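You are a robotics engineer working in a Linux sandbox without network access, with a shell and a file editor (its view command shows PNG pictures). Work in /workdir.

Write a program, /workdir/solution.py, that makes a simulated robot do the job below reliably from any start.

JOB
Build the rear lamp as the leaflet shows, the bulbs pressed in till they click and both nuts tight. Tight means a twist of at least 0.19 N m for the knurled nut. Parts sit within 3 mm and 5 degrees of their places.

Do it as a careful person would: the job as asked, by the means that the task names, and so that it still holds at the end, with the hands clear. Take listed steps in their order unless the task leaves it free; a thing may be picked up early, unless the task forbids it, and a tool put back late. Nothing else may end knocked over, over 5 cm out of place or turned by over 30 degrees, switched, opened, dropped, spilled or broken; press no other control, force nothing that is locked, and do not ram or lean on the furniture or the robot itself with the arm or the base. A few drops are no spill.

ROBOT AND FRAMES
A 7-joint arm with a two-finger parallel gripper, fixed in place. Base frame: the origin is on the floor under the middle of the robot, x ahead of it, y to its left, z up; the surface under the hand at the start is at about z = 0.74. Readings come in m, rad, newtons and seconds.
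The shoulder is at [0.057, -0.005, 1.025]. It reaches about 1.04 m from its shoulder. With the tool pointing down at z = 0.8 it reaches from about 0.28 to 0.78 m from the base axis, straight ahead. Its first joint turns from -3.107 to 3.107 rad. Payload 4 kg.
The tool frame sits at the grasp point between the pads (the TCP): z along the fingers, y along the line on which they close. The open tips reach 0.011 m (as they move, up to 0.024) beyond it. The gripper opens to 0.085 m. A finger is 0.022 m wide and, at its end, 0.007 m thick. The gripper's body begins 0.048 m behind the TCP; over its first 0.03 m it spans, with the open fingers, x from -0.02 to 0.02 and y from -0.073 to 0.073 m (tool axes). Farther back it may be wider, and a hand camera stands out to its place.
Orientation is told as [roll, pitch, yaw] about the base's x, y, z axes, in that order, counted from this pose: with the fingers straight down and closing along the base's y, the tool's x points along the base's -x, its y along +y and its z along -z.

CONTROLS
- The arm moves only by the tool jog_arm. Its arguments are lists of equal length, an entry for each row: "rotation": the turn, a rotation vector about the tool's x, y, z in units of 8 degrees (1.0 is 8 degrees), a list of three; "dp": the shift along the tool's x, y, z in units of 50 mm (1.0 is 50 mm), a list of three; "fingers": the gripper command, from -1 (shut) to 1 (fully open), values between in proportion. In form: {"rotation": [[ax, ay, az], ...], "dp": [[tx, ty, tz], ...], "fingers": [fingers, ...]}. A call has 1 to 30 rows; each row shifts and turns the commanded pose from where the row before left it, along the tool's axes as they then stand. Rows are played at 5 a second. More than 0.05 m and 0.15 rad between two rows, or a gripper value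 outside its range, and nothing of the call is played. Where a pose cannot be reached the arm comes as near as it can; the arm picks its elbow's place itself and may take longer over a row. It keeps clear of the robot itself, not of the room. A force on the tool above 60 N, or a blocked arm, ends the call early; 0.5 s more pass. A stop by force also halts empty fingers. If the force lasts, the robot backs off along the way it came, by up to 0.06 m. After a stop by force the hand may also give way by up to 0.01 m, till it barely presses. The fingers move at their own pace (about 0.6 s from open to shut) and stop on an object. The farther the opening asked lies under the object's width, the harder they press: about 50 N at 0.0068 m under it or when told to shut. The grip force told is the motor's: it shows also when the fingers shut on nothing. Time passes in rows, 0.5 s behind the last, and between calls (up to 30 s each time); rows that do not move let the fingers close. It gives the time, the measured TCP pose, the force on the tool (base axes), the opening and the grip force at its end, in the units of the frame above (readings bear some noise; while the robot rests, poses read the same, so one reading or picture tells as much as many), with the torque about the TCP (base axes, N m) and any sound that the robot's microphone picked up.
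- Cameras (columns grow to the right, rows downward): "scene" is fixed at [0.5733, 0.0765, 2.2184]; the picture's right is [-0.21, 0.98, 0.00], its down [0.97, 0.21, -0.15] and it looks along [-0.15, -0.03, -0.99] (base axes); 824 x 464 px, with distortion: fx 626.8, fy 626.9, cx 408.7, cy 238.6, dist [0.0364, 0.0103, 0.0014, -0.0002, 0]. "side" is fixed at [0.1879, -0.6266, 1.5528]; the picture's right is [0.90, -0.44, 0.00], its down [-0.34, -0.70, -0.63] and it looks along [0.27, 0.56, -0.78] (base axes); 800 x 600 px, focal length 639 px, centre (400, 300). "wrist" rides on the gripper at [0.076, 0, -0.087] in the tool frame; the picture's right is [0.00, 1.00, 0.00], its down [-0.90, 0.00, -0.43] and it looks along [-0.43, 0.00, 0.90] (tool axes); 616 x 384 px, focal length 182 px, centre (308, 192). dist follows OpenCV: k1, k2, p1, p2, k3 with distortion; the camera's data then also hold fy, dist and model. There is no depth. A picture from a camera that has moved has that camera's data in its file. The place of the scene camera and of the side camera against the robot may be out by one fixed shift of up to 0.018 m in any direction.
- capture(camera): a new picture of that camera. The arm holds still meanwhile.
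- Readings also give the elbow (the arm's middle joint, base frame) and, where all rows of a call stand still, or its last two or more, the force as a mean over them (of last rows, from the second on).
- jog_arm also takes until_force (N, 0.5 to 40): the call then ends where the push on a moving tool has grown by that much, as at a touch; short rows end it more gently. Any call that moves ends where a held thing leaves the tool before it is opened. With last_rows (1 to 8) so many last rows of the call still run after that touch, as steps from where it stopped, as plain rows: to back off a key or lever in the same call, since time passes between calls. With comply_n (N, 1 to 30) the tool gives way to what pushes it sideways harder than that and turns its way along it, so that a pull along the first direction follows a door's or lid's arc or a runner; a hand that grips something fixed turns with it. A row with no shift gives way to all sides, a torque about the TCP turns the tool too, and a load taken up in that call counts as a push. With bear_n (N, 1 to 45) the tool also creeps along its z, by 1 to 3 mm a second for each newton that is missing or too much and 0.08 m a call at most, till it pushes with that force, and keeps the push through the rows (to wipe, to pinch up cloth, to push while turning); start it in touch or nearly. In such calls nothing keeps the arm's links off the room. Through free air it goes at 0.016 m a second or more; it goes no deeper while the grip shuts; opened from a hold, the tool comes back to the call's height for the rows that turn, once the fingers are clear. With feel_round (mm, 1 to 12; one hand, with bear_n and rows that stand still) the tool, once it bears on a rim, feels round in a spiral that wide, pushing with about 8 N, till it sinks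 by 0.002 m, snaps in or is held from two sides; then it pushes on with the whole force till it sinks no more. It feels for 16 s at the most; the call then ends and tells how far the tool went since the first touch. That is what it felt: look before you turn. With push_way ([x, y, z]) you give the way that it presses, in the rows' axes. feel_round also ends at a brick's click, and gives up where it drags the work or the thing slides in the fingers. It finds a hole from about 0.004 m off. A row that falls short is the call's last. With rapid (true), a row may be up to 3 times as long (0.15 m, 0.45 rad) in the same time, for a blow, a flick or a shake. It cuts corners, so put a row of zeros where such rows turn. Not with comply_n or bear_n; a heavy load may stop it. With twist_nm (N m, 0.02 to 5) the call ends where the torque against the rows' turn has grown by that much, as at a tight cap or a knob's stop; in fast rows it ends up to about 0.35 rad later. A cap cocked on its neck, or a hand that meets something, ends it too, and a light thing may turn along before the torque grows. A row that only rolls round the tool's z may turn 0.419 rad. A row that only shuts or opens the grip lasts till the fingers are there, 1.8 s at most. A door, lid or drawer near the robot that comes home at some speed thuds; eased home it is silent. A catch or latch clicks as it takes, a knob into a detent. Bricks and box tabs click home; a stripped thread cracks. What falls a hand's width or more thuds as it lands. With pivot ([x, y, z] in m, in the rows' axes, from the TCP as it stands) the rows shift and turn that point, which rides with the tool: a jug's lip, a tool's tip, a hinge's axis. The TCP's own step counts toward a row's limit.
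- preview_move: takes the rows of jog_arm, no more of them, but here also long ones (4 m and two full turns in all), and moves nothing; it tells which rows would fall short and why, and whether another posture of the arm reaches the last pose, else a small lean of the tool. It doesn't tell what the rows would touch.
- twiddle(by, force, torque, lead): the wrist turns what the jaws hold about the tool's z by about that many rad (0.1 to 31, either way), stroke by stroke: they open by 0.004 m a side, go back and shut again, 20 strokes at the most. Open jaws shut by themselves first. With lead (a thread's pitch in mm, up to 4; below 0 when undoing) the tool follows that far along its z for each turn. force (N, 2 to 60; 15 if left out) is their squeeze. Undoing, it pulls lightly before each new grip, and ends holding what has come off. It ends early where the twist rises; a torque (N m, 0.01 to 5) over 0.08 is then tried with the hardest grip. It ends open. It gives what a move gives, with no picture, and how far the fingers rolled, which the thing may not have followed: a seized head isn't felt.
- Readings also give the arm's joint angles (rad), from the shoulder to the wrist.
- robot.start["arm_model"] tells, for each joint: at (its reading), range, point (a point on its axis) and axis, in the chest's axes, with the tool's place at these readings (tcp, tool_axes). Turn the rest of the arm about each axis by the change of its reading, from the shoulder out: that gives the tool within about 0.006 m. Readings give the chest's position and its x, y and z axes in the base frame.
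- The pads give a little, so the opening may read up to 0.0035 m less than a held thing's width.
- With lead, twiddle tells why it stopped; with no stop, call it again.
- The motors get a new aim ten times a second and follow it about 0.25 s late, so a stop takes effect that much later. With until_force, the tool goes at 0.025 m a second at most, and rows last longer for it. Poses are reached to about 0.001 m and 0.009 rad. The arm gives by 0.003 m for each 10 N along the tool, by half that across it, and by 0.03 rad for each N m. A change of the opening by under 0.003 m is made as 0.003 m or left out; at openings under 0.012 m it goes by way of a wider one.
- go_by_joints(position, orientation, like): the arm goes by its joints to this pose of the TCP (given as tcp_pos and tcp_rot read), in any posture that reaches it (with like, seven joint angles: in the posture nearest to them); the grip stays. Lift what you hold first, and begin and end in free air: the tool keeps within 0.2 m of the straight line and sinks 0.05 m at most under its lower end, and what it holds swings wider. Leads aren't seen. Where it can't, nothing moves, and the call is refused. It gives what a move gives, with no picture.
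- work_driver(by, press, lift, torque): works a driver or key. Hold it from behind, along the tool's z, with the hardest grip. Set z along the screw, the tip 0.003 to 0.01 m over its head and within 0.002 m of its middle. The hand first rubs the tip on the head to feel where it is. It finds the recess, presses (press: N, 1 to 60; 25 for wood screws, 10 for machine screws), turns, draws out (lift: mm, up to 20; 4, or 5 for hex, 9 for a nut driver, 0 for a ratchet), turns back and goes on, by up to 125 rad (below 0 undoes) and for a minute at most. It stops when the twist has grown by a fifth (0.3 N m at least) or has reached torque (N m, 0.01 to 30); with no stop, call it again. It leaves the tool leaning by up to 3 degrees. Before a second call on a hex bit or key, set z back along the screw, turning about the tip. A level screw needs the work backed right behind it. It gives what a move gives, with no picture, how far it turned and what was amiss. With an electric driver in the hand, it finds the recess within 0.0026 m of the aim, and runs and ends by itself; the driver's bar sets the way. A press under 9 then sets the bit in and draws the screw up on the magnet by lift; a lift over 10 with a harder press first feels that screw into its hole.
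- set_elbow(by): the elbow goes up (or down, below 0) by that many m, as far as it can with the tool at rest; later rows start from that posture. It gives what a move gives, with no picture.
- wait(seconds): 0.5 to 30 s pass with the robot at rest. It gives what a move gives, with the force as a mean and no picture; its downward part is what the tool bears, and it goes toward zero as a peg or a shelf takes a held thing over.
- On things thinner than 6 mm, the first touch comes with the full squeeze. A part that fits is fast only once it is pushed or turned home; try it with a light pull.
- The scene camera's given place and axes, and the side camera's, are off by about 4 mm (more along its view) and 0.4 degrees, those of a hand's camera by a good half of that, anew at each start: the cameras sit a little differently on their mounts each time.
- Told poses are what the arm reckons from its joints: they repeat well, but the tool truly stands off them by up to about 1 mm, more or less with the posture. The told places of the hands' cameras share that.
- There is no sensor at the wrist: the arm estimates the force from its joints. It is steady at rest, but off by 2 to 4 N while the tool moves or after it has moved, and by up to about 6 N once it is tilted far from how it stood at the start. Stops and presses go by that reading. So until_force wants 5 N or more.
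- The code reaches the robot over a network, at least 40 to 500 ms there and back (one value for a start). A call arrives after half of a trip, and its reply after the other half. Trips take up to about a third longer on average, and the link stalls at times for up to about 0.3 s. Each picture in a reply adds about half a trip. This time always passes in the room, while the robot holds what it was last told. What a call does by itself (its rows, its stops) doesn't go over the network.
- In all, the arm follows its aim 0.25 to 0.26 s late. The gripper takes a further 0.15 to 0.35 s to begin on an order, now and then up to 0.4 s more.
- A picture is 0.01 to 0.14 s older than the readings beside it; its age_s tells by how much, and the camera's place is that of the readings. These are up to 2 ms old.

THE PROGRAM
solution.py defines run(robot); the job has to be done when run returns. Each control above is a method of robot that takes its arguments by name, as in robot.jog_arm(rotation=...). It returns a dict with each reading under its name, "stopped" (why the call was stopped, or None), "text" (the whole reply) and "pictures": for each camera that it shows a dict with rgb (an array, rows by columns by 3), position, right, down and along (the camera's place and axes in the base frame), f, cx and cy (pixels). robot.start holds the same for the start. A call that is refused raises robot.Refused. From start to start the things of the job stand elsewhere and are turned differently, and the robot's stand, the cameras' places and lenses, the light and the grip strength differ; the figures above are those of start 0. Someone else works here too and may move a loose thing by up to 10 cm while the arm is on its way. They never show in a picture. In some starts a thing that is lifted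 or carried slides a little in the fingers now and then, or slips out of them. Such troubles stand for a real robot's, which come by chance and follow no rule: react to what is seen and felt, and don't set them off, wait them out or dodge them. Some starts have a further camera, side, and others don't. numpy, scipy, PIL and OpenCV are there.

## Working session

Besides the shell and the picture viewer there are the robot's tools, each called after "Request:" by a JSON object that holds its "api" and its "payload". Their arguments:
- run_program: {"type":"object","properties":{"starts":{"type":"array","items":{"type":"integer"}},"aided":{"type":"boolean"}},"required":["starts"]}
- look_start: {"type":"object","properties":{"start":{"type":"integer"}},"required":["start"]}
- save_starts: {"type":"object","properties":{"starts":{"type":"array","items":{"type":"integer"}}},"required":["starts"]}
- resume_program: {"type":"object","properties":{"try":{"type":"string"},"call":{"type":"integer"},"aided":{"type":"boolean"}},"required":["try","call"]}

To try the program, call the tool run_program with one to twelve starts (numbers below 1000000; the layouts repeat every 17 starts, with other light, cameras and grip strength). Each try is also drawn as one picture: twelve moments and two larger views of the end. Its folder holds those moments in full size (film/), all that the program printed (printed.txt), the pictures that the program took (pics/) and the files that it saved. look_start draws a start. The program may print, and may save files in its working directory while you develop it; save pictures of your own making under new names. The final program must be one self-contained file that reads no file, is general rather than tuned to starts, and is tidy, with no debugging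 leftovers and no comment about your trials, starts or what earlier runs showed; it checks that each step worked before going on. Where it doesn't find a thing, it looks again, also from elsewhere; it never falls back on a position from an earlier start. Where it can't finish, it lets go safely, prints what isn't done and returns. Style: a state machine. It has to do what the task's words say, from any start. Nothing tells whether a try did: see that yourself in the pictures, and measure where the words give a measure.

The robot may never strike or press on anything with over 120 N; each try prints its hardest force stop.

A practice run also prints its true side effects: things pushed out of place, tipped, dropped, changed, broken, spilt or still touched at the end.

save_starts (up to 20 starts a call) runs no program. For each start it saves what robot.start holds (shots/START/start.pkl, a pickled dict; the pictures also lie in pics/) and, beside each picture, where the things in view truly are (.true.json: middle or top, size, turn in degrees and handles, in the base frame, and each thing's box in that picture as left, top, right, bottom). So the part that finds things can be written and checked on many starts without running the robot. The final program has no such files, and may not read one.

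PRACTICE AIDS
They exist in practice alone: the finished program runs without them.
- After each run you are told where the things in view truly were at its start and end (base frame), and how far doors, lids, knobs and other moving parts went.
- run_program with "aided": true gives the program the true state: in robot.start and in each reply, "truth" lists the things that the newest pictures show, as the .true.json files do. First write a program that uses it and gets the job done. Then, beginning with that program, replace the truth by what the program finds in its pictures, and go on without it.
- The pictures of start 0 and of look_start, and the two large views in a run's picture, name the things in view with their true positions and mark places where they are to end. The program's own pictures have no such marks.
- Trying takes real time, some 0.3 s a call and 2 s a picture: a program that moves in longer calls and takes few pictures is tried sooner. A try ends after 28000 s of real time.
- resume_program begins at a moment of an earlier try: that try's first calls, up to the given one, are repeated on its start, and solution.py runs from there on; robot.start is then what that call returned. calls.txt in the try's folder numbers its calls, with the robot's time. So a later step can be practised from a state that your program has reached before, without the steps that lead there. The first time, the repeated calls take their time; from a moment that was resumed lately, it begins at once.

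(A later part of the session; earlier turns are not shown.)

Request:
{"api": "run_program", "payload": {"starts": [1,2,3,5,6,7,8,9,10,11,12,13], "aided": true}}

```text
start 1: the program ran to its end; ended at 1477 s after 649 calls; force stops 0; side effects: none; picture: runs/019_start1/film.png
truly, at the start (base frame, m): lamp gasket middle [0.283, 0.537, 0.756], turned 45.0 degrees; lamp reflector middle [0.262, 0.614, 0.762], turned -131.0 degrees; amber lens middle [0.573, 0.486, 0.756], turned 129.0 degrees; red lens middle [0.814, 0.231, 0.756], turned 56.0 degrees; white lens middle [0.504, 0.535, 0.756], turned -2.0 degrees; lamp bezel middle [0.134, 0.673, 0.757], turned 43.0 degrees; lamp bulb middle [0.554, 0.177, 0.749], turned 78.0 degrees; lamp bulb middle [0.655, 0.343, 0.749], turned 10.0 degrees; lamp bulb middle [0.839, 0.391, 0.749], turned -71.0 degrees; knurled nut middle [0.637, 0.265, 0.748], turned -32.0 degrees; knurled nut middle [0.41, 0.252, 0.748], turned -34.0 degrees
truly, at the end (base frame, m): lamp gasket middle [0.454, 0.382, 0.774], turned -45.0 degrees; lamp reflector middle [0.454, 0.382, 0.784], turned 135.0 degrees; amber lens middle [0.41, 0.425, 0.802], turned -96.0 degrees; red lens middle [0.454, 0.382, 0.802], turned 11.0 degrees; white lens middle [0.498, 0.338, 0.802], turned -48.0 degrees; lamp bezel middle [0.454, 0.382, 0.792], turned 135.0 degrees; knurled nut middle [0.364, 0.47, 0.803], turned 154.0 degrees; knurled nut middle [0.541, 0.293, 0.803], turned 26.0 degrees
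!something is in the way beside the gasket@0/36; SLIP(take); !the fingers did not close on the gasket@0/54; SLIP(recover); gasket: [-0.7 -0.8  1.3]@0/90; reflector: [-0.2 -0.9  1.2]@1/126; bulb: [0.7 0.1 0.5]@2/172; !the bulb is no longer where it was@3/228; bulb: [-0.   0.1  0.9]@3/304; !the bulb is no longer where it was@4/320; !the bulb is no longer where it was@4/334; bulb: [0.4 0.2 0.7]@4/404; amber lens: [-0.4 -0.  -0.6]@5/442; red lens: [-0.4  0.   0.1]@6/475; white lens: [ 1.  -0.1  2.3]@7/510; bezel: [-0.5 -1.   0.4]@8/544; nut: [ 0.2 -0.1  1.7]@9/583; nut: [-0.3 -0.   2.6]@10/620; the lamp is built@11/649

start 2: the program ran to its end; ended at 1873 s after 774 calls; force stops 0; side effects: none; picture: runs/019_start2/film.png
truly, at the start (base frame, m): lamp gasket middle [0.311, 0.617, 0.756], turned 47.0 degrees; lamp reflector middle [0.219, 0.672, 0.762], turned 45.0 degrees; amber lens middle [0.755, 0.345, 0.756], turned -59.0 degrees; red lens middle [0.629, 0.49, 0.756], turned -91.0 degrees; white lens middle [0.322, 0.418, 0.756], turned 150.0 degrees; lamp bezel middle [0.144, 0.74, 0.757], turned 36.0 degrees; lamp bulb middle [0.46, 0.209, 0.749], turned 90.0 degrees; lamp bulb middle [0.577, 0.212, 0.749], turned 168.0 degrees; lamp bulb middle [0.435, 0.333, 0.749], turned -132.0 degrees; knurled nut middle [0.561, 0.136, 0.748], turned 143.0 degrees; knurled nut middle [0.635, 0.154, 0.748], turned 165.0 degrees
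truly, at the end (base frame, m): lamp gasket middle [0.453, 0.453, 0.774], turned -45.0 degrees; lamp reflector middle [0.453, 0.452, 0.784], turned 135.0 degrees; amber lens middle [0.41, 0.496, 0.802], turned 79.0 degrees; red lens middle [0.454, 0.452, 0.802], turned 52.0 degrees; white lens middle [0.498, 0.409, 0.802], turned -79.0 degrees; lamp bezel middle [0.454, 0.453, 0.792], turned 135.0 degrees; knurled nut middle [0.364, 0.541, 0.803], turned -14.0 degrees; knurled nut middle [0.541, 0.364, 0.803], turned -116.0 degrees
gasket: [-0.6 -0.5  0.8]@0/72; reflector: [ 0.6 -0.9  0.3]@1/133; !the bulb is no longer where it was@2/146; bulb: [-0.1  0.2  0.3]@2/219; bulb: [-0.   0.3  0.7]@3/284; bulb: [-0.2  0.3  0.5]@4/375; amber lens: [-0.3 -0.5  0. ]@5/425; !the fingers did not close on the red lens@6/445; !the fingers did not close on the red lens@6/460; red lens: [-0.1 -0.6  0.4]@6/493; white lens: [-0.1 -0.2  1.6]@7/525; bezel: [-1.6 -0.9  0.7]@8/617; nut: [ 0.4  0.7 -0.5]@9/652; nut: [-0.2  0.1  0.9]@10/715; stuck: the nuts do not stay tight@11/772; not done: tighten the nuts@11/774

start 3: the program ran to its end; ended at 1421 s after 608 calls; force stops 0; side effects: none; picture: runs/019_start3/film.png
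truly, at the start (base frame, m): lamp gasket middle [0.256, 0.565, 0.756], turned 38.0 degrees; lamp reflector middle [0.184, 0.636, 0.762], turned 45.0 degrees; amber lens middle [0.454, 0.555, 0.756], turned -44.0 degrees; red lens middle [0.587, 0.309, 0.756], turned -80.0 degrees; white lens middle [0.69, 0.39, 0.756], turned 139.0 degrees; lamp bezel middle [0.117, 0.685, 0.757], turned 46.0 degrees; lamp bulb middle [0.434, 0.262, 0.749], turned -131.0 degrees; lamp bulb middle [0.491, 0.499, 0.749], turned -130.0 degrees; lamp bulb middle [0.431, 0.171, 0.749], turned 175.0 degrees; knurled nut middle [0.539, 0.152, 0.748], turned 81.0 degrees; knurled nut middle [0.52, 0.203, 0.748], turned -32.0 degrees
truly, at the end (base frame, m): lamp gasket middle [0.418, 0.418, 0.774], turned 135.0 degrees; lamp reflector middle [0.418, 0.418, 0.784], turned -45.0 degrees; amber lens middle [0.374, 0.462, 0.802], turned -89.0 degrees; red lens middle [0.418, 0.418, 0.802], turned -62.0 degrees; white lens middle [0.462, 0.375, 0.802], turned 65.0 degrees; lamp bezel middle [0.418, 0.418, 0.792], turned 135.0 degrees; knurled nut middle [0.506, 0.329, 0.803], turned 159.0 degrees; knurled nut middle [0.329, 0.506, 0.803], turned 43.0 degrees
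gasket: [ 0.3 -0.8  0.9]@0/62; reflector: [ 0.7 -0.   0.5]@1/96; bulb: [0.1 0.4 1.5]@2/154; !the bulb is no longer where it was@3/165; bulb: [-0.1  0.4  1.5]@3/239; bulb: [-0.5  0.1  0.4]@4/313; amber lens: [ 0.3 -0.1  1.9]@5/352; red lens: [1.1 0.2 0.6]@6/387; white lens: [ 0.8 -0.1  2.2]@7/420; SLIP(bring); !the part left the fingers@8/437; bezel: [ 2.1 -1.4  1.3]@8/484; nut: [ 0.4  0.2 -0.1]@9/526; nut: [0.3 0.3 1.7]@10/564; the lamp is built@11/608

start 5: the program ran to its end; ended at 1515 s after 576 calls; force stops 0; side effects: none; picture: runs/019_start5/film.png
truly, at the start (base frame, m): lamp gasket middle [0.234, 0.634, 0.756], turned 42.0 degrees; lamp reflector middle [0.184, 0.707, 0.762], turned 45.0 degrees; amber lens middle [0.435, 0.261, 0.756], turned -30.0 degrees; red lens middle [0.823, 0.328, 0.756], turned -78.0 degrees; white lens middle [0.441, 0.604, 0.756], turned -10.0 degrees; lamp bezel middle [0.105, 0.808, 0.756], turned 50.0 degrees; lamp bulb middle [0.496, 0.293, 0.749], turned 8.0 degrees; lamp bulb middle [0.631, 0.449, 0.749], turned -133.0 degrees; lamp bulb middle [0.581, 0.188, 0.749], turned -15.0 degrees; knurled nut middle [0.535, 0.525, 0.748], turned -27.0 degrees; knurled nut middle [0.685, 0.284, 0.748], turned -33.0 degrees
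truly, at the end (base frame, m): lamp gasket middle [0.416, 0.488, 0.774], turned 135.0 degrees; lamp reflector middle [0.417, 0.488, 0.784], turned 135.0 degrees; amber lens middle [0.373, 0.532, 0.802], turned -76.0 degrees; red lens middle [0.417, 0.489, 0.802], turned 27.0 degrees; white lens middle [0.46, 0.445, 0.802], turned 96.0 degrees; lamp bezel middle [0.417, 0.489, 0.792], turned 135.0 degrees; knurled nut middle [0.329, 0.576, 0.803], turned -98.0 degrees; knurled nut middle [0.505, 0.4, 0.803], turned -136.0 degrees
gasket: [0.5 0.2 0.9]@0/61; reflector: [-0.3 -0.4  0.7]@1/94; bulb: [0.3 0.5 1.5]@2/145; bulb: [0.2 0.5 1.3]@3/217; bulb: [-0.1  0.4  1.3]@4/290; amber lens: [ 0.  -0.1  1.7]@5/323; red lens: [-0.1  0.1  1.5]@6/355; white lens: [-0.1 -0.   1.8]@7/386; bezel: [ 0.7 -0.3  1.2]@8/454; nut: [-0.5  0.1 -0.3]@9/493; nut: [-0.1  0.   1.3]@10/532; the lamp is built@11/576

start 6: the program did not end by itself; ended at 113 s after 59 calls; force stops 0; side effects: none; picture: runs/019_start6/film.png
truly, at the start (base frame, m): lamp gasket middle [0.294, 0.543, 0.756], turned 46.0 degrees; lamp reflector middle [0.219, 0.601, 0.762], turned 45.0 degrees; amber lens middle [0.622, 0.399, 0.756], turned 106.0 degrees; red lens middle [0.821, 0.365, 0.756], turned 4.0 degrees; white lens middle [0.52, 0.472, 0.756], turned 8.0 degrees; lamp bezel middle [0.178, 0.704, 0.755], turned 47.0 degrees; lamp bulb middle [0.67, 0.196, 0.749], turned -107.0 degrees; lamp bulb middle [0.617, 0.03, 0.749], turned -139.0 degrees; lamp bulb middle [0.327, 0.252, 0.749], turned 113.0 degrees; knurled nut middle [0.304, 0.348, 0.748], turned -96.0 degrees; knurled nut middle [0.579, 0.099, 0.748], turned 87.0 degrees
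truly, at the end (base frame, m): lamp gasket middle [0.453, 0.383, 0.774], turned -45.0 degrees; lamp reflector middle [0.219, 0.601, 0.762], turned 45.0 degrees; amber lens middle [0.622, 0.399, 0.756], turned 106.0 degrees; red lens middle [0.821, 0.365, 0.756], turned 4.0 degrees; white lens middle [0.52, 0.472, 0.756], turned 8.0 degrees; lamp bezel middle [0.178, 0.704, 0.755], turned 47.0 degrees; lamp bulb middle [0.67, 0.196, 0.749], turned -107.0 degrees; lamp bulb middle [0.617, 0.03, 0.749], turned -139.0 degrees; lamp bulb middle [0.327, 0.252, 0.749], turned 113.0 degrees; knurled nut middle [0.304, 0.348, 0.748], turned -96.0 degrees; knurled nut middle [0.579, 0.099, 0.748], turned 87.0 degrees; leaflet middle [0.672, 0.625, 0.873], turned -34.0 degrees

start 7: the program ran to its end; ended at 465 s after 228 calls; force stops 0; side effects: none; picture: runs/019_start7/film.png
truly, at the start (base frame, m): lamp gasket middle [0.199, 0.599, 0.756], turned 46.0 degrees; lamp reflector middle [0.148, 0.672, 0.762], turned 45.0 degrees; amber lens middle [0.497, 0.505, 0.756], turned 78.0 degrees; red lens middle [0.493, 0.158, 0.756], turned -4.0 degrees; white lens middle [0.683, 0.289, 0.756], turned 79.0 degrees; lamp bezel middle [0.077, 0.723, 0.757], turned 47.0 degrees; lamp bulb middle [0.713, 0.153, 0.749], turned -100.0 degrees; lamp bulb middle [0.571, 0.124, 0.749], turned -19.0 degrees; lamp bulb middle [0.256, 0.342, 0.749], turned -37.0 degrees; knurled nut middle [0.541, 0.427, 0.748], turned 103.0 degrees; knurled nut middle [0.468, 0.251, 0.748], turned 81.0 degrees
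truly, at the end (base frame, m): lamp gasket middle [0.383, 0.453, 0.774], turned -45.0 degrees; lamp reflector middle [0.382, 0.453, 0.784], turned 135.0 degrees; amber lens middle [0.497, 0.505, 0.756], turned 78.0 degrees; red lens middle [0.493, 0.158, 0.756], turned -4.0 degrees; white lens middle [0.683, 0.289, 0.756], turned 79.0 degrees; lamp bezel middle [0.077, 0.723, 0.757], turned 47.0 degrees; lamp bulb middle [0.713, 0.153, 0.749], turned -100.0 degrees; lamp bulb middle [0.571, 0.124, 0.749], turned -19.0 degrees; lamp bulb middle [0.214, 0.367, 0.749], turned -76.0 degrees; knurled nut middle [0.541, 0.427, 0.748], turned 103.0 degrees; knurled nut middle [0.468, 0.251, 0.748], turned 81.0 degrees
gasket: [-0.9 -0.6  1. ]@0/57; reflector: [-0.4 -1.1  1. ]@1/95; !the bulb is no longer where it was@2/106; !the bulb is no longer where it was@2/163; !the bulb is no longer where it was@2/172; !the bulb is no longer where it was@2/181; !the bulb is no longer where it was@2/190; !the bulb is no longer where it was@2/199; !the bulb is no longer where it was@2/208; !the bulb is no longer where it was@2/217; !the bulb is no longer where it was@2/226; not done: fit the bulb, fit the bulb, fit the bulb, fit the @2/228

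start 8: the program ran to its end; ended at 830 s after 506 calls; force stops 0; side effects: none; picture: runs/019_start8/film.png
truly, at the start (base frame, m): lamp gasket middle [0.512, 0.571, 0.756], turned 2.0 degrees; lamp reflector middle [0.53, 0.67, 0.762], turned 0.0 degrees; amber lens middle [0.602, 0.016, 0.756], turned -5.0 degrees; red lens middle [0.672, 0.299, 0.756], turned -134.0 degrees; white lens middle [0.446, 0.157, 0.756], turned 82.0 degrees; lamp bezel middle [0.52, 0.801, 0.755], turned 1.0 degrees; lamp bulb middle [0.762, -0.073, 0.749], turned 29.0 degrees; lamp bulb middle [0.617, -0.167, 0.749], turned 94.0 degrees; lamp bulb middle [0.446, 0.325, 0.749], turned -15.0 degrees; knurled nut middle [0.399, 0.424, 0.748], turned 30.0 degrees; knurled nut middle [0.66, 0.069, 0.748], turned -87.0 degrees
truly, at the end (base frame, m): lamp gasket middle [0.541, 0.349, 0.774], turned 90.0 degrees; lamp reflector middle [0.541, 0.349, 0.784], turned 90.0 degrees; amber lens middle [0.541, 0.411, 0.802], turned -156.0 degrees; red lens middle [0.542, 0.349, 0.802], turned 76.0 degrees; white lens middle [0.542, 0.287, 0.802], turned 142.0 degrees; lamp bezel middle [0.513, 0.81, 0.752], turned 0.0 degrees; knurled nut middle [0.399, 0.424, 0.748], turned 30.0 degrees; knurled nut middle [0.66, 0.069, 0.748], turned -87.0 degrees
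-1.1 -0.4  0.5]@1/94; bulb: [-0.1  0.6  1.8]@2/140; bulb: [-0.4  0.2  1.7]@3/204; bulb: [-0.3  0.5  1.8]@4/274; amber lens: [-0.1 -0.2  2.3]@5/310; red lens: [-0.  -0.4  0.6]@6/345; white lens: [ 0.8 -0.6  2. ]@7/376; !the bezel is no longer where it was@8/391; !something is in the way beside the bezel@8/404; !something is in the way beside the bezel@8/418; !something is in the way beside the bezel@8/431; !the bezel is no longer where it was@8/446; !something is in the way beside the bezel@8/459; !the bezel is no longer where it was@8/474; !the bezel is no longer where it was@8/489; !the bezel is no longer where it was@8/504; not done: fit the bezel, fit the nut, fit the nut, tighten t@8/506

start 9: the program ran to its end; ended at 1621 s after 758 calls; force stops 0; side effects: none; picture: runs/019_start9/film.png
truly, at the start (base frame, m): lamp gasket middle [0.565, 0.164, 0.755], turned -13.0 degrees; lamp reflector middle [0.48, 0.27, 0.762], turned 0.0 degrees; amber lens middle [0.556, -0.438, 0.756], turned 45.0 degrees; red lens middle [0.573, -0.256, 0.756], turned 145.0 degrees; white lens middle [0.406, -0.466, 0.756], turned 104.0 degrees; lamp bezel middle [0.498, 0.367, 0.757], turned 8.0 degrees; lamp bulb middle [0.353, -0.174, 0.749], turned -24.0 degrees; lamp bulb middle [0.6, -0.104, 0.749], turned -2.0 degrees; lamp bulb middle [0.4, -0.151, 0.749], turned -3.0 degrees; knurled nut middle [0.393, -0.226, 0.748], turned -42.0 degrees; knurled nut middle [0.36, -0.305, 0.748], turned 138.0 degrees; leaflet middle [0.833, -0.139, 0.873], turned -85.0 degrees
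truly, at the end (base frame, m): lamp gasket middle [0.49, -0.051, 0.774], turned -90.0 degrees; lamp reflector middle [0.491, -0.051, 0.784], turned -90.0 degrees; amber lens middle [0.491, 0.011, 0.802], turned -45.0 degrees; red lens middle [0.491, -0.051, 0.802], turned 26.0 degrees; white lens middle [0.491, -0.113, 0.802], turned 13.0 degrees; lamp bezel middle [0.491, -0.051, 0.792], turned -90.0 degrees; knurled nut middle [0.49, 0.075, 0.803], turned -75.0 degrees; knurled nut middle [0.49, -0.175, 0.803], turned -133.0 degrees
!the gasket does not go on from this hold@0/126; gasket: [-1.  -0.   0.8]@0/164; reflector: [-1.1 -0.9  0.9]@1/206; bulb: [0.3 0.1 0.5]@2/272; bulb: [0.5 0.1 0.6]@3/335; bulb: [0.5 0.1 0.9]@4/406; amber lens: [ 0.3 -0.4  2.1]@5/440; red lens: [-0.3 -0.1  0.7]@6/475; white lens: [ 0.8 -0.5  2. ]@7/521; !the bezel does not go on from this hold@8/617; bezel: [-0.6  0.1  0.3]@8/652; nut: [0.3 0.3 0.8]@9/687; nut: [0.1 0.  0.9]@10/724; the lamp is built@11/758

start 10: the program ran to its end; ended at 767 s after 341 calls; force stops 0; side effects: none; picture: runs/019_start10/film.png
truly, at the start (base frame, m): lamp gasket middle [0.528, 0.566, 0.756], turned 8.0 degrees; lamp reflector middle [0.53, 0.67, 0.762], turned 0.0 degrees; amber lens middle [0.732, 0.091, 0.756], turned -68.0 degrees; red lens middle [0.5, -0.071, 0.756], turned 21.0 degrees; white lens middle [0.65, 0.168, 0.756], turned -82.0 degrees; lamp bezel middle [0.555, 0.782, 0.757], turned -5.0 degrees; lamp bulb middle [0.475, 0.225, 0.752], turned -166.0 degrees; lamp bulb middle [0.4, 0.057, 0.749], turned -5.0 degrees; lamp bulb middle [0.688, 0.368, 0.749], turned 166.0 degrees; knurled nut middle [0.44, 0.18, 0.748], turned -160.0 degrees;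 knurled nut middle [0.366, 0.266, 0.748], turned 3.0 degrees
truly, at the end (base frame, m): lamp gasket middle [0.541, 0.35, 0.774], turned 90.0 degrees; lamp reflector middle [0.54, 0.351, 0.784], turned 90.0 degrees; amber lens middle [0.732, 0.091, 0.756], turned -68.0 degrees; red lens middle [0.5, -0.071, 0.756], turned 21.0 degrees; white lens middle [0.65, 0.168, 0.756], turned -82.0 degrees; lamp bezel middle [0.555, 0.782, 0.757], turned -5.0 degrees; lamp bulb middle [0.475, 0.225, 0.752], turned -166.0 degrees; lamp bulb middle [0.54, 0.35, 0.791], turned 156.0 degrees; lamp bulb middle [0.54, 0.412, 0.791], turned 170.0 degrees; knurled nut middle [0.44, 0.18, 0.748], turned -160.0 degrees; knurled nut middle [0.366, 0.266, 0.748], turned 3.0 degrees
gasket: [ 0.2 -0.2  0.7]@0/59; reflector: [-0.2 -0.3  1.8]@1/92; bulb: not seen@2/163; bulb: not seen@3/236; !no way to take the bulb@4/253; !no way to take the bulb@4/259; !the bulb is no longer where it was@4/272; !no way to take the bulb@4/277; stuck: the bulb cannot be found@4/339; not done: fit the bulb, fit the amber lens, fit the red lens@4/341

start 11: the program ran to its end; ended at 1618 s after 607 calls; force stops 0; side effects: none; picture: runs/019_start11/film.png
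truly, at the start (base frame, m): lamp gasket middle [0.212, 0.527, 0.756], turned 46.0 degrees; lamp reflector middle [0.148, 0.601, 0.762], turned 45.0 degrees; amber lens middle [0.477, 0.442, 0.756], turned 96.0 degrees; red lens middle [0.503, 0.057, 0.756], turned -76.0 degrees; white lens middle [0.255, 0.317, 0.756], turned -56.0 degrees; lamp bezel middle [0.047, 0.663, 0.757], turned 56.0 degrees; lamp bulb middle [0.352, 0.191, 0.749], turned -101.0 degrees; lamp bulb middle [0.551, 0.356, 0.749], turned -29.0 degrees; lamp bulb middle [0.656, 0.291, 0.749], turned -144.0 degrees; knurled nut middle [0.418, 0.172, 0.748], turned 13.0 degrees; knurled nut middle [0.609, 0.042, 0.748], turned 122.0 degrees
truly, at the end (base frame, m): lamp gasket middle [0.381, 0.382, 0.774], turned 135.0 degrees; lamp reflector middle [0.381, 0.382, 0.784], turned 135.0 degrees; amber lens middle [0.338, 0.426, 0.802], turned 52.0 degrees; red lens middle [0.381, 0.382, 0.802], turned 178.0 degrees; white lens middle [0.425, 0.338, 0.802], turned -102.0 degrees; lamp bezel middle [0.382, 0.383, 0.792], turned -45.0 degrees; knurled nut middle [0.293, 0.47, 0.803], turned 89.0 degrees; knurled nut middle [0.47, 0.294, 0.803], turned 173.0 degrees
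gasket: [0.1 0.2 1.4]@0/61; reflector: [ 0.4 -0.2  0.5]@1/97; bulb: [-0.3 -0.   1.2]@2/183; bulb: [-0.3  0.1  0.4]@3/280; bulb: [-0.   0.1  0.2]@4/329; amber lens: [0.2 0.6 2.2]@5/357; red lens: [-0.2  0.1  0.1]@6/391; !the fingers did not close on the white lens@7/405; white lens: [-0.3  0.3  2. ]@7/440; bezel: [0.5 0.9 1. ]@8/476; nut: [ 0.1  0.3 -0.3]@9/512; nut: [-0.4  0.5  1.6]@10/550; stuck: the nuts do not stay tight@11/605; not done: tighten the nuts@11/607

start 12: the program ran to its end; ended at 1181 s after 716 calls; force stops 0; side effects: none; picture: runs/019_start12/film.png
truly, at the start (base frame, m): lamp gasket middle [0.438, 0.214, 0.756], turned 2.0 degrees; lamp reflector middle [0.48, 0.32, 0.762], turned 0.0 degrees; amber lens middle [0.425, -0.446, 0.756], turned -46.0 degrees; red lens middle [0.345, -0.337, 0.756], turned 150.0 degrees; white lens middle [0.361, -0.028, 0.756], turned -77.0 degrees; lamp bezel middle [0.461, 0.417, 0.757], turned -3.0 degrees; lamp bulb middle [0.655, -0.245, 0.749], turned -133.0 degrees; lamp bulb middle [0.743, -0.329, 0.749], turned -35.0 degrees; lamp bulb middle [0.367, -0.189, 0.749], turned 43.0 degrees; knurled nut middle [0.393, 0.042, 0.748], turned -77.0 degrees; knurled nut middle [0.688, -0.404, 0.748], turned -162.0 degrees; leaflet middle [0.832, 0.051, 0.873], turned -89.0 degrees
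truly, at the end (base frame, m): lamp gasket middle [0.49, -0.001, 0.774], turned 90.0 degrees; lamp reflector middle [0.49, -0.001, 0.784], turned 90.0 degrees; amber lens middle [0.489, 0.06, 0.802], turned -138.0 degrees; red lens middle [0.49, -0.002, 0.802], turned 33.0 degrees; white lens middle [0.361, -0.028, 0.756], turned -77.0 degrees; lamp bezel middle [0.461, 0.417, 0.757], turned -3.0 degrees; lamp bulb middle [0.49, -0.062, 0.791], turned 61.0 degrees; knurled nut middle [0.393, 0.042, 0.748], turned -77.0 degrees; knurled nut middle [0.688, -0.404, 0.748], turned -162.0 degrees
; SLIP(bring); !the red lens sits askew in the hand@6/537; !the fingers did not close on the red lens@6/557; !the fingers did not close on the red lens@6/573; red lens: [ 0.6 -0.1 -1.2]@6/604; !the white lens is no longer where it was@7/617; !the white lens is no longer where it was@7/629; !the white lens is no longer where it was@7/641; !the white lens is no longer where it was@7/653; !the white lens is no longer where it was@7/665; !the white lens is no longer where it was@7/677; !the white lens is no longer where it was@7/689; !the white lens is no longer where it was@7/701; !the white lens is no longer where it was@7/713; not done: fit the white lens, fit the bezel, fit the nut, fi@7/715

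start 13: the program did not end by itself; ended at 305 s after 172 calls; force stops 0; side effects: none; picture: runs/019_start13/film.png
truly, at the start (base frame, m): lamp gasket middle [0.539, 0.455, 0.756], turned 1.0 degrees; lamp reflector middle [0.53, 0.57, 0.762], turned 0.0 degrees; amber lens middle [0.636, -0.171, 0.756], turned -81.0 degrees; red lens middle [0.722, -0.053, 0.756], turned -42.0 degrees; white lens middle [0.819, -0.119, 0.756], turned -148.0 degrees; lamp bezel middle [0.509, 0.681, 0.757], turned 4.0 degrees; lamp bulb middle [0.408, -0.013, 0.749], turned -129.0 degrees; lamp bulb middle [0.435, 0.239, 0.749], turned 141.0 degrees; lamp bulb middle [0.423, 0.166, 0.749], turned 8.0 degrees; knurled nut middle [0.416, -0.123, 0.748], turned -158.0 degrees; knurled nut middle [0.435, 0.096, 0.748], turned -172.0 degrees
truly, at the end (base frame, m): lamp gasket middle [0.54, 0.249, 0.774], turned -90.0 degrees; lamp reflector middle [0.54, 0.249, 0.784], turned 90.0 degrees; amber lens middle [0.636, -0.171, 0.756], turned -81.0 degrees; red lens middle [0.722, -0.053, 0.756], turned -42.0 degrees; white lens middle [0.819, -0.119, 0.756], turned -148.0 degrees; lamp bezel middle [0.509, 0.681, 0.757], turned 4.0 degrees; lamp bulb middle [0.408, -0.013, 0.749], turned -129.0 degrees; lamp bulb middle [0.422, 0.279, 0.749], turned 23.0 degrees; lamp bulb middle [0.54, 0.312, 0.791], turned 159.0 degrees; knurled nut middle [0.416, -0.123, 0.748], turned -158.0 degrees; knurled nut middle [0.435, 0.096, 0.748], turned -172.0 degrees; leaflet middle [0.837, 0.323, 0.873], turned -95.0 degrees
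```

```bash
cd /workdir; for s in 6 13; do ls -la runs/019_start$s | head -20; tail -n 4 runs/019_start$s/log.txt | cut -c1-220; cat runs/019_start$s/printed.txt | tail; tail -n 3 runs/019_start$s/calls.txt; done; free -m; df -h /workdir; dmesg 2>/dev/null | tail -5; cat /sys/fs/cgroup/memory.events /sys/fs/cgroup/memory.max /sys/fs/cgroup/memory.peak 2>/dev/null
```

```text
total 1608
drwxr-xr-x  4 agent agent    4096 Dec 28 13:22 .
drwxr-xr-x 33 agent agent    4096 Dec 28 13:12 ..
-rw-r--r--  1 agent agent    1071 Jan  1  1970 calls.txt
drwxr-xr-x  2 agent agent    4096 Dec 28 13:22 film
-rw-r--r--  1 agent agent 1536414 Jan  1  1970 film.png
-rw-r--r--  1 agent agent    2215 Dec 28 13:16 log.txt
drwxr-xr-x  2 agent agent    4096 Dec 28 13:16 pics
-rw-r--r--  1 agent agent       0 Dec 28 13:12 printed.txt
-rw-r--r--  1 agent agent   81492 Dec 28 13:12 solution.py
      fit [ 0.4 -0.7  1.   5.5 -2.4  1.2] share 0.94 n 146
>> gasket: [ 0.4 -0.7  1. ]
    true [[-0.1, -0.5, 2.2, 0]]
[find] step 1 call 56 shot 18 t=111 p=[0.475 0.361 0.851] q=[ 1.1  0.8  0.7  1.4 -0.6  1.1 -1.1]
57 112.3 s jog_arm
58 112.5 s capture
59 112.7 s capture
total 1632
drwxr-xr-x  4 agent agent    4096 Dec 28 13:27 .
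drwxr-xr-x 33 agent agent    4096 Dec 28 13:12 ..
-rw-r--r--  1 agent agent    3295 Jan  1  1970 calls.txt
drwxr-xr-x  2 agent agent    4096 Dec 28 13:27 film
-rw-r--r--  1 agent agent 1558549 Jan  1  1970 film.png
-rw-r--r--  1 agent agent    8022 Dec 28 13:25 log.txt
drwxr-xr-x  2 agent agent    4096 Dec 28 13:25 pics
-rw-r--r--  1 agent agent       0 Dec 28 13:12 printed.txt
-rw-r--r--  1 agent agent   81492 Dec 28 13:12 solution.py
      fit [ 0.1  0.5  1.5  1.3 -2.1 -0.1] share 0.71 n 48
>> bulb: not seen
    true [[-262.1, 132.2, -22.8, 85], [29.9, 118.3, -22.8, 85], [62.9, 0.4, 19.2, 0]]
[find] step 3 call 169 shot 40 t=302 p=[0.54  0.312 0.877] q=[ 0.8  0.8  0.4  1.3 -0.3  1.1  0.2]
170 304.3 s jog_arm
171 304.6 s capture
172 305.0 s capture
               total        used        free      shared  buff/cache   available
Mem:            3984         343        3602          13         264        3640
Swap:              0           0           0
Filesystem      Size  Used Avail Use% Mounted on
/dev/vda        252G  3.4G   78G   5% /
```

```bash
cd /workdir; for s in 1 2 3 7 10 12; do echo "== $s"; grep -B4 'no longer where' runs/019_start$s/log.txt | grep -v '^--' | grep -v grasp | cut -c1-130 | head -12; done
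```

```text
== 1
[plan] step 3 call 223 shot 52 t=395 p=[0.646 0.351 0.844] q=[ 0.4  0.9 -0.2  1.3  0.2  0.7 -0.2]
[take] step 3 call 225 shot 54 t=395 p=[0.646 0.351 0.844] q=[ 0.4  0.9 -0.2  1.3  0.2  0.7 -0.2]
      fit [  0.1   0.2  -1.2 -10.2   1.   -0. ] share 0.47 n 32
>> trouble: the bulb is no longer where it was
[take] step 4 call 312 shot 70 t=541 p=[0.514 0.159 0.862] q=[ 0.3  0.6  0.   1.7 -0.   0.9  0. ]
      fit [ 0.   0.3  1.4 35.9  0.6 -0. ] share 0.69 n 48
      fit [ 0.  -0.1  0.5  9.7  1.4 -0. ] share 0.53 n 36
>> trouble: the bulb is no longer where it was
[take] step 4 call 327 shot 75 t=559 p=[0.521 0.163 0.864] q=[ 0.3  0.6  0.   1.6 -0.   0.9  0. ]
      fit [  0.   -1.    1.4 -90.   -0.4   0. ] share 0.71 n 50
      fit [  0.   -0.1  -0.2 -23.7   2.9  -0. ] share 0.44 n 30
>> trouble: the bulb is no longer where it was
== 2
[take] step 2 call 139 shot 35 t=253 p=[0.528 0.2   0.864] q=[ 0.6  0.7  0.3  1.6 -0.2  1.   0.2]
      fit [0.  0.6 1.6 2.4 0.7 0. ] share 0.91 n 63
      fit [  0.    0.5   0.2 -41.5   0.2   0. ] share 0.03 n 2
>> trouble: the bulb is no longer where it was
== 3
[plan] step 3 call 160 shot 39 t=268 p=[0.382 0.236 0.863] q=[ 0.4  0.5 -0.3  1.9  0.2  0.8 -0.2]
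[take] step 3 call 162 shot 41 t=268 p=[0.382 0.236 0.863] q=[ 0.4  0.5 -0.3  1.9  0.2  0.8 -0.2]
      fit [0. 0. 0. 0. 0. 0.] share 0.00 n 0
>> trouble: the bulb is no longer where it was
== 7
[plan] step 2 call 101 shot 29 t=189 p=[0.233 0.292 0.902] q=[ 1.3  0.3  0.3  2.1 -0.1  0.8  0.1]
[take] step 2 call 103 shot 31 t=189 p=[0.233 0.292 0.902] q=[ 1.3  0.3  0.3  2.1 -0.1  0.8  0.1]
      fit [0. 0. 0. 0. 0. 0.] share 0.00 n 0
>> trouble: the bulb is no longer where it was
[plan] step 2 call 160 shot 44 t=276 p=[0.195 0.368 0.848] q=[ 1.4  0.5  0.3  2.  -0.2  0.7  0.2]
[take] step 2 call 160 shot 44 t=276 p=[0.195 0.368 0.848] q=[ 1.4  0.5  0.3  2.  -0.2  0.7  0.2]
      fit [ 0.   0.9  1.3  5.7  0.4 -0. ] share 0.54 n 37
>> trouble: the bulb is no longer where it was
[plan] step 2 call 169 shot 46 t=297 p=[0.196 0.367 0.848] q=[ 1.4  0.5  0.2  2.  -0.2  0.7  0.2]
[take] step 2 call 169 shot 46 t=297 p=[0.196 0.367 0.848] q=[ 1.4  0.5  0.2  2.  -0.2  0.7  0.2]
      fit [  0.    0.7   1.1 -34.5   0.6  -0. ] share 0.49 n 34
>> trouble: the bulb is no longer where it was
== 10
[take] step 4 call 265 shot 62 t=607 p=[0.424 0.199 0.864] q=[ 0.4  0.5 -0.1  1.9  0.1  0.8 -0.1]
      fit [-0.   0.3 -1.2 64.7  0.5 -0. ] share 0.57 n 39
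      fit [-0.1  0.3 -0.9 13.8 -2.8 -0. ] share 0.54 n 37
>> trouble: the bulb is no longer where it was
== 12
[take] step 4 call 399 shot 85 t=694 p=[ 0.595 -0.222  0.864] q=[-0.1  0.8  0.5  1.3 -0.4  1.1  0.3]
      fit [ 0.   0.  -0.4 21.6  3.1  0. ] share 0.57 n 38
      fit [  0.   -0.4  -0.8 -39.9   3.2  -0. ] share 0.51 n 34
>> trouble: the bulb is no longer where it was
[take] step 7 call 610 shot 128 t=1038 p=[ 0.342 -0.026  0.875] q=[ 0.3  0.5  0.6  2.  -0.2  1.   0.3]
      fit [-0.3 -0.   0.1 -0.   0.   0. ] share 0.66 n 51
      fit [ 0.2  0.   0.1 -0.1  0.   0. ] share 0.58 n 45
>> trouble: the white lens is no longer where it was
[take] step 7 call 622 shot 131 t=1054 p=[ 0.342 -0.027  0.875] q=[ 0.3  0.5  0.6  2.  -0.2  1.   0.3]
      fit [-0.4  0.4  0.1 -0.  -0.  -0. ] share 0.65 n 50
      fit [ 0.2 -0.1  0.2 -0.  -0.   0. ] share 0.64 n 49
>> trouble: the white lens is no longer where it was
```

```bash
cd /workdir; for s in 2 11; do echo "== $s"; grep -A40 '^\[run_down' runs/019_start$s/log.txt | grep -E 'twiddle|^\[|>>' | cut -c1-330 | sed 's/T=\[[^]]*\]//' | tail -22; done
```

```text
== 2
[bring] step 10 call 695 shot 146 t=1331 p=[0.541 0.365 0.84 ] q=[ 0.5  0.9 -0.4  1.2  0.3  1.1  1. ]
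[insert] step 10 call 706 shot 148 t=1343 p=[0.541 0.366 0.841] q=[ 0.5  0.9 -0.4  1.2  0.3  1.1  1. ]
[run_down] step 10 call 708 shot 148 t=1348 p=[0.54  0.364 0.83 ] q=[ 0.5  0.9 -0.4  1.2  0.3  1.1  1. ]
      #709 twiddle t=1414 p=[0.54, 0.3648, 0.8281] F=[-0.8, 0.1, -0.4]  w=0.0381/0 stop='' heard=None 16.93
      #710 twiddle t=1486 p=[0.5403, 0.3645, 0.8262] F=[-1.2, 0.2, 0.5]  w=0.0381/0 stop='' heard=None 15.708
      #711 twiddle t=1510 p=[0.5403, 0.3646, 0.8264] F=[-1.0, -0.2, -1.0]  w=0.0381/0 stop='' heard=None 2.356
[check] step 10 call 713 shot 148 t=1513 p=[0.541 0.364 0.886] q=[ 0.8  0.9  0.4  1.1 -0.4  1.3 -2.2]
>> nut: [-0.2  0.1  0.9]
[tighten] step 11 call 715 shot 149 t=1514 p=[0.541 0.364 0.886] q=[ 0.8  0.9  0.4  1.1 -0.4  1.3 -2.2]
      #720 twiddle t=1566 p=[0.5399, 0.3644, 0.8237] F=[-1.2, 0.5, 0.9]  w=0.0385/0 stop='it turns too hard, or the strokes slip, at about 0.34 N m' heard=None 3.56
      #726 twiddle t=1596 p=[0.363, 0.5417, 0.8256] F=[-1.2, 0.2, -0.5]  w=0.0392/0 stop='the twist at the wrist rose to the torque asked for' heard=None 2.443
      #732 twiddle t=1666 p=[0.54, 0.3648, 0.8243] F=[-1.9, -0.3, -0.9]  w=0.0392/0 stop='the twist at the wrist rose to the torque asked for' heard=None 9.652
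      #739 twiddle t=1689 p=[0.3636, 0.5416, 0.8247] F=[-1.9, 0.3, -0.4]  w=0.0381/0 stop='the twist at the wrist rose to the torque asked for' heard=None 0.175
      #748 twiddle t=1715 p=[0.5406, 0.3649, 0.8247] F=[0.1, 0.1, -2.0]  w=0.0392/0 stop='the twist at the wrist rose to the torque asked for' heard=None 0.209
      #754 twiddle t=1738 p=[0.3635, 0.5413, 0.825] F=[-1.4, 0.6, -0.5]  w=0.0392/0 stop='the twist at the wrist rose to the torque asked for' heard=None 0.367
      #760 twiddle t=1818 p=[0.5402, 0.3644, 0.8234] F=[-1.5, -0.1, 0.3]  w=0.0392/0 stop='' heard=None 13.998
      #761 twiddle t=1830 p=[0.5399, 0.3648, 0.8235] F=[-0.7, 0.3, -0.5]  w=0.0385/0 stop='the twist at the wrist rose to the torque asked for' heard=None 0.017
      #770 twiddle t=1866 p=[0.3626, 0.5411, 0.8246] F=[-1.3, 0.6, 0.6]  w=0.0385/0 stop='the twist at the wrist rose to the torque asked for' heard=None 0.995
>> stuck: the nuts do not stay tight
[give_up] step 11 call 772 shot 149 t=1870 p=[0.363 0.541 0.885] q=[ 1.1  0.9  0.1  1.  -0.1  1.2 -1.1]
[finish] step 11 call 772 shot 149 t=1870 p=[0.363 0.541 0.885] q=[ 1.1  0.9  0.1  1.  -0.1  1.2 -1.1]
>> not done: tighten the nuts
== 11
[take] step 10 call 518 shot 122 t=1108 p=[0.56  0.042 0.864] q=[ 0.1  0.6  0.   1.6 -0.   0.9  0. ]
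[bring] step 10 call 531 shot 124 t=1131 p=[0.608 0.04  0.799] q=[ 0.4  0.9  0.6  1.5 -0.5  1.  -1.8]
[insert] step 10 call 541 shot 126 t=1149 p=[0.47  0.295 0.84 ] q=[ 0.4  0.7 -0.3  1.6  0.2  0.9  0.5]
[run_down] step 10 call 543 shot 126 t=1154 p=[0.47  0.295 0.83 ] q=[ 0.4  0.7 -0.3  1.6  0.3  0.9  0.5]
      #544 twiddle t=1219 p=[0.47, 0.2934, 0.8285] F=[0.6, 0.1, 1.6]  w=0.0386/0 stop='' heard=None 16.755
      #545 twiddle t=1292 p=[0.4698, 0.2931, 0.8275] F=[1.0, -0.6, 2.6]  w=0.0382/0 stop='' heard=None 15.708
      #546 twiddle t=1317 p=[0.4701, 0.2933, 0.8272] F=[1.1, -0.3, 1.8]  w=0.0382/0 stop='' heard=None 2.531
[check] step 10 call 548 shot 126 t=1320 p=[0.47  0.293 0.888] q=[ 1.   0.7  0.7  1.6 -0.5  1.1 -2.5]
>> nut: [-0.4  0.5  1.6]
[tighten] step 11 call 550 shot 127 t=1321 p=[0.47  0.293 0.887] q=[ 1.   0.7  0.7  1.6 -0.5  1.1 -2.5]
      #556 twiddle t=1365 p=[0.4704, 0.2939, 0.8239] F=[1.6, 0.3, 1.7]  w=0.0378/0 stop='the twist at the wrist rose to the torque asked for' heard=None 4.625
      #561 twiddle t=1408 p=[0.2936, 0.4701, 0.8245] F=[1.3, -0.3, 1.0]  w=0.0378/0 stop='the twist at the wrist rose to the torque asked for' heard=None 4.049
      #567 twiddle t=1430 p=[0.4699, 0.2933, 0.8246] F=[0.2, -1.1, 0.6]  w=0.0382/0 stop='the twist at the wrist rose to the torque asked for' heard=None 0.0
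      #576 twiddle t=1473 p=[0.2931, 0.4701, 0.8246] F=[0.8, -1.0, 2.3]  w=0.0394/0 stop='the twist at the wrist rose to the torque asked for' heard=None 3.491
      #582 twiddle t=1511 p=[0.4707, 0.2937, 0.8238] F=[-0.5, -1.2, 2.0]  w=0.0378/0 stop='the twist at the wrist rose to the torque asked for' heard=None 3.508
      #589 twiddle t=1551 p=[0.293, 0.4701, 0.8248] F=[1.3, -0.1, 2.6]  w=0.0382/0 stop='the twist at the wrist rose to the torque asked for' heard=None 3.491
      #596 twiddle t=1586 p=[0.4708, 0.2933, 0.8246] F=[0.3, -0.1, 1.7]  w=0.0378/0 stop='the twist at the wrist rose to the torque asked for' heard=None 0.977
      #603 twiddle t=1611 p=[0.2931, 0.4702, 0.8247] F=[0.5, -0.3, 0.6]  w=0.0378/0 stop='the twist at the wrist rose to the torque asked for' heard=None 0.367
>> stuck: the nuts do not stay tight
[give_up] step 11 call 605 shot 127 t=1614 p=[0.293 0.47  0.884] q=[ 1.   0.7 -0.1  1.5  0.1  1.  -0.5]
[finish] step 11 call 605 shot 127 t=1614 p=[0.293 0.47  0.884] q=[ 1.   0.7 -0.1  1.5  0.1  1.  -0.5]
>> not done: tighten the nuts
```

```bash
cd /workdir; sed -n 5,30p runs/019_start1/log.txt | cut -c1-210; echo; grep -B5 -A3 'did not close' runs/019_start{2,11}/log.txt | cut -c19-190 | head -34
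```

```text
    lamp [0.4535 0.3819 0.7718] 2.3543 leaflet [0.5706 0.6283 0.74  ] 0.71 mount [ 1.5  0.8 -5.5] [-1.  -0.2 -3.1]
[find] step 0 call 25 shot 10 t=60 p=[0.494 0.337 0.854] q=[ 0.2  0.9 -0.9  1.4  0.7  1.2  1.2]
    found gasket [0.2843 0.537  0.7563] tilt 0.00 [([0.283, 0.537, 0.756], 0)]
[plan] step 0 call 31 shot 13 t=74 p=[0.264 0.482 0.863] q=[ 0.8  0.8 -0.6  1.5  0.4  1.  -0.3]
    grasp 25 cost 0.70 risk 3.91 ease 1.00 pitch 0.00 w 0.058 rest None cpu 0.5
[take] step 0 call 31 shot 13 t=74 p=[0.264 0.482 0.863] q=[ 0.8  0.8 -0.6  1.5  0.4  1.  -0.3]
      fit [-0.4  1.1  0.5  0.5 -1.7 -3. ] share 0.73 n 81
>> trouble: something is in the way beside the gasket
[recover] step 0 call 36 shot 14 t=82 p=[0.327 0.58  0.775] q=[ 1.   1.1 -0.4  1.   0.4  1.1 -0.6]
[find] step 0 call 38 shot 14 t=84 p=[0.325 0.579 0.823] q=[ 1.   1.  -0.4  1.   0.4  1.2 -0.6]
    found gasket [0.2839 0.5372 0.7563] tilt 0.00 [([0.283, 0.537, 0.756], 0)]
[plan] step 0 call 42 shot 15 t=88 p=[0.263 0.485 0.863] q=[ 0.9  0.8 -0.6  1.5  0.4  1.  -0.3]
    grasp 5 cost 0.70 risk 3.80 ease 1.00 pitch 0.20 w 0.058 rest None cpu 0.5
[take] step 0 call 42 shot 15 t=88 p=[0.263 0.485 0.863] q=[ 0.9  0.8 -0.6  1.5  0.4  1.  -0.3]
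      fit [ 0.2  0.9  0.9  0.4 -2.2 -1.8] share 0.88 n 134
      fit [ 0.  -0.1  0.2  0.9  0.5  0.3] share 0.88 n 99
      #54 jog_arm t=102 p=[0.3083, 0.564, 0.7839] F=[1.4, 0.9, 2.7] T=[-0.18, 0.24, 0.0] w=0.0000/50 stop='stopped in row 1: the held thing left the tool; the commanded pose is now the measured one' heard=None 
>> trouble: the fingers did not close on the gasket
[recover] step 0 call 54 shot 17 t=102 p=[0.308 0.564 0.784] q=[ 1.   1.2 -0.4  0.8  0.3  1.4 -0.5]
      #55 jog_arm t=102 p=[0.3085, 0.5633, 0.8177] F=[-0.1, 1.5, -0.7] T=[-0.17, 0.06, 0.04] w=0.0000/48 stop='stopped in row 3: the held thing left the tool; the commanded pose is now the measured one' heard=N
[find] step 0 call 55 shot 17 t=102 p=[0.308 0.563 0.818] q=[ 1.   1.1 -0.4  0.8  0.3  1.4 -0.5]
    found gasket [0.2727 0.5475 0.7563] tilt 0.00 [([0.272, 0.548, 0.756], 0)]
[plan] step 0 call 60 shot 18 t=108 p=[0.262 0.486 0.864] q=[ 0.9  0.8 -0.5  1.5  0.4  1.  -0.3]
    grasp 1 cost 0.30 risk 0.00 ease 1.00 pitch 0.00 w 0.058 rest None cpu 0.5
[take] step 0 call 60 shot 18 t=108 p=[0.262 0.486 0.864] q=[ 0.9  0.8 -0.5  1.5  0.4  1.  -0.3]
      fit [-0.5  0.3  0.2  0.1 -1.7  1. ] share 0.76 n 91

g.txt-[plan] step 6 call 436 shot 94 t=761 p=[0.593 0.458 0.843] q=[ 0.9  0.9  0.4  1.2 -0.5  0.7  0.3]
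g.txt-    grasp 50 cost 0.40 risk 0.00 ease 0.94 pitch 0.20 w 0.046 rest None cpu 0.2
g.txt-[take] step 6 call 436 shot 94 t=761 p=[0.593 0.458 0.843] q=[ 0.9  0.9  0.4  1.2 -0.5  0.7  0.3]
g.txt-      fit [ 0.1  0.4 -0.1 -0.1  0.1  0. ] share 0.91 n 70
g.txt-      fit [-0.1  0.1 -0.  -0.1  0.1 -0. ] share 0.80 n 60
g.txt:>> trouble: the fingers did not close on the red lens
g.txt-[recover] step 6 call 445 shot 96 t=773 p=[0.626 0.489 0.773] q=[ 0.9  1.2  0.5  0.7 -0.5  1.1 -0. ]
g.txt-[find] step 6 call 447 shot 96 t=776 p=[0.626 0.489 0.822] q=[ 0.9  1.2  0.5  0.7 -0.5  1.2 -0. ]
g.txt-    found red lens [0.623  0.5023 0.7535] tilt 0.00 [([0.623, 0.503, 0.756], 0)]
g.txt-[plan] step 6 call 451 shot 97 t=780 p=[0.597 0.463 0.843] q=[ 0.9  0.9  0.4  1.2 -0.5  0.8  0.3]
g.txt-    grasp 50 cost 0.40 risk 0.00 ease 0.84 pitch 0.20 w 0.046 rest None cpu 0.1
g.txt-[take] step 6 call 451 shot 97 t=780 p=[0.597 0.463 0.843] q=[ 0.9  0.9  0.4  1.2 -0.5  0.8  0.3]
g.txt-      fit [-0.   0.4 -0.  -0.1  0.1 -0. ] share 0.92 n 71
g.txt-      fit [-0.2  0.   0.  -0.1  0.   0. ] share 0.91 n 69
g.txt:>> trouble: the fingers did not close on the red lens
g.txt-[recover] step 6 call 460 shot 99 t=792 p=[0.62  0.501 0.773] q=[ 0.9  1.2  0.5  0.7 -0.5  1.1 -0. ]
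g.txt-[find] step 6 call 462 shot 99 t=795 p=[0.62  0.501 0.822] q=[ 0.9  1.2  0.5  0.7 -0.5  1.2 -0.1]
g.txt-    found red lens [0.5861 0.4903 0.7535] tilt 0.00 [([0.586, 0.49, 0.756], 0)]

og.txt-[plan] step 7 call 397 shot 95 t=739 p=[0.254 0.32  0.849] q=[ 1.2  0.4  0.2  2.  -0.2  0.7  0.2]
og.txt-    grasp 1 cost 0.40 risk 0.00 ease 1.00 pitch 0.20 w 0.046 rest None cpu 0.3
og.txt-[take] step 7 call 397 shot 95 t=739 p=[0.254 0.32  0.849] q=[ 1.2  0.4  0.2  2.  -0.2  0.7  0.2]
og.txt-      fit [ 0.2 -0.5  0.1  0.  -0.1 -0. ] share 0.76 n 58
og.txt-      fit [-0.2  0.   0.2  0.  -0.2  0. ] share 0.64 n 49
og.txt:>> trouble: the fingers did not close on the white lens
og.txt-[recover] step 7 call 405 shot 97 t=754 p=[0.258 0.315 0.774] q=[ 0.6  0.7 -0.4  2.   0.2  0.6  2. ]
og.txt-[find] step 7 call 407 shot 97 t=757 p=[0.257 0.315 0.824] q=[ 0.5  0.6 -0.5  1.9  0.2  0.8  2.1]
og.txt-    found white lens [0.2534 0.3256 0.7538] tilt 0.00 [([0.254, 0.326, 0.756], 0)]
```

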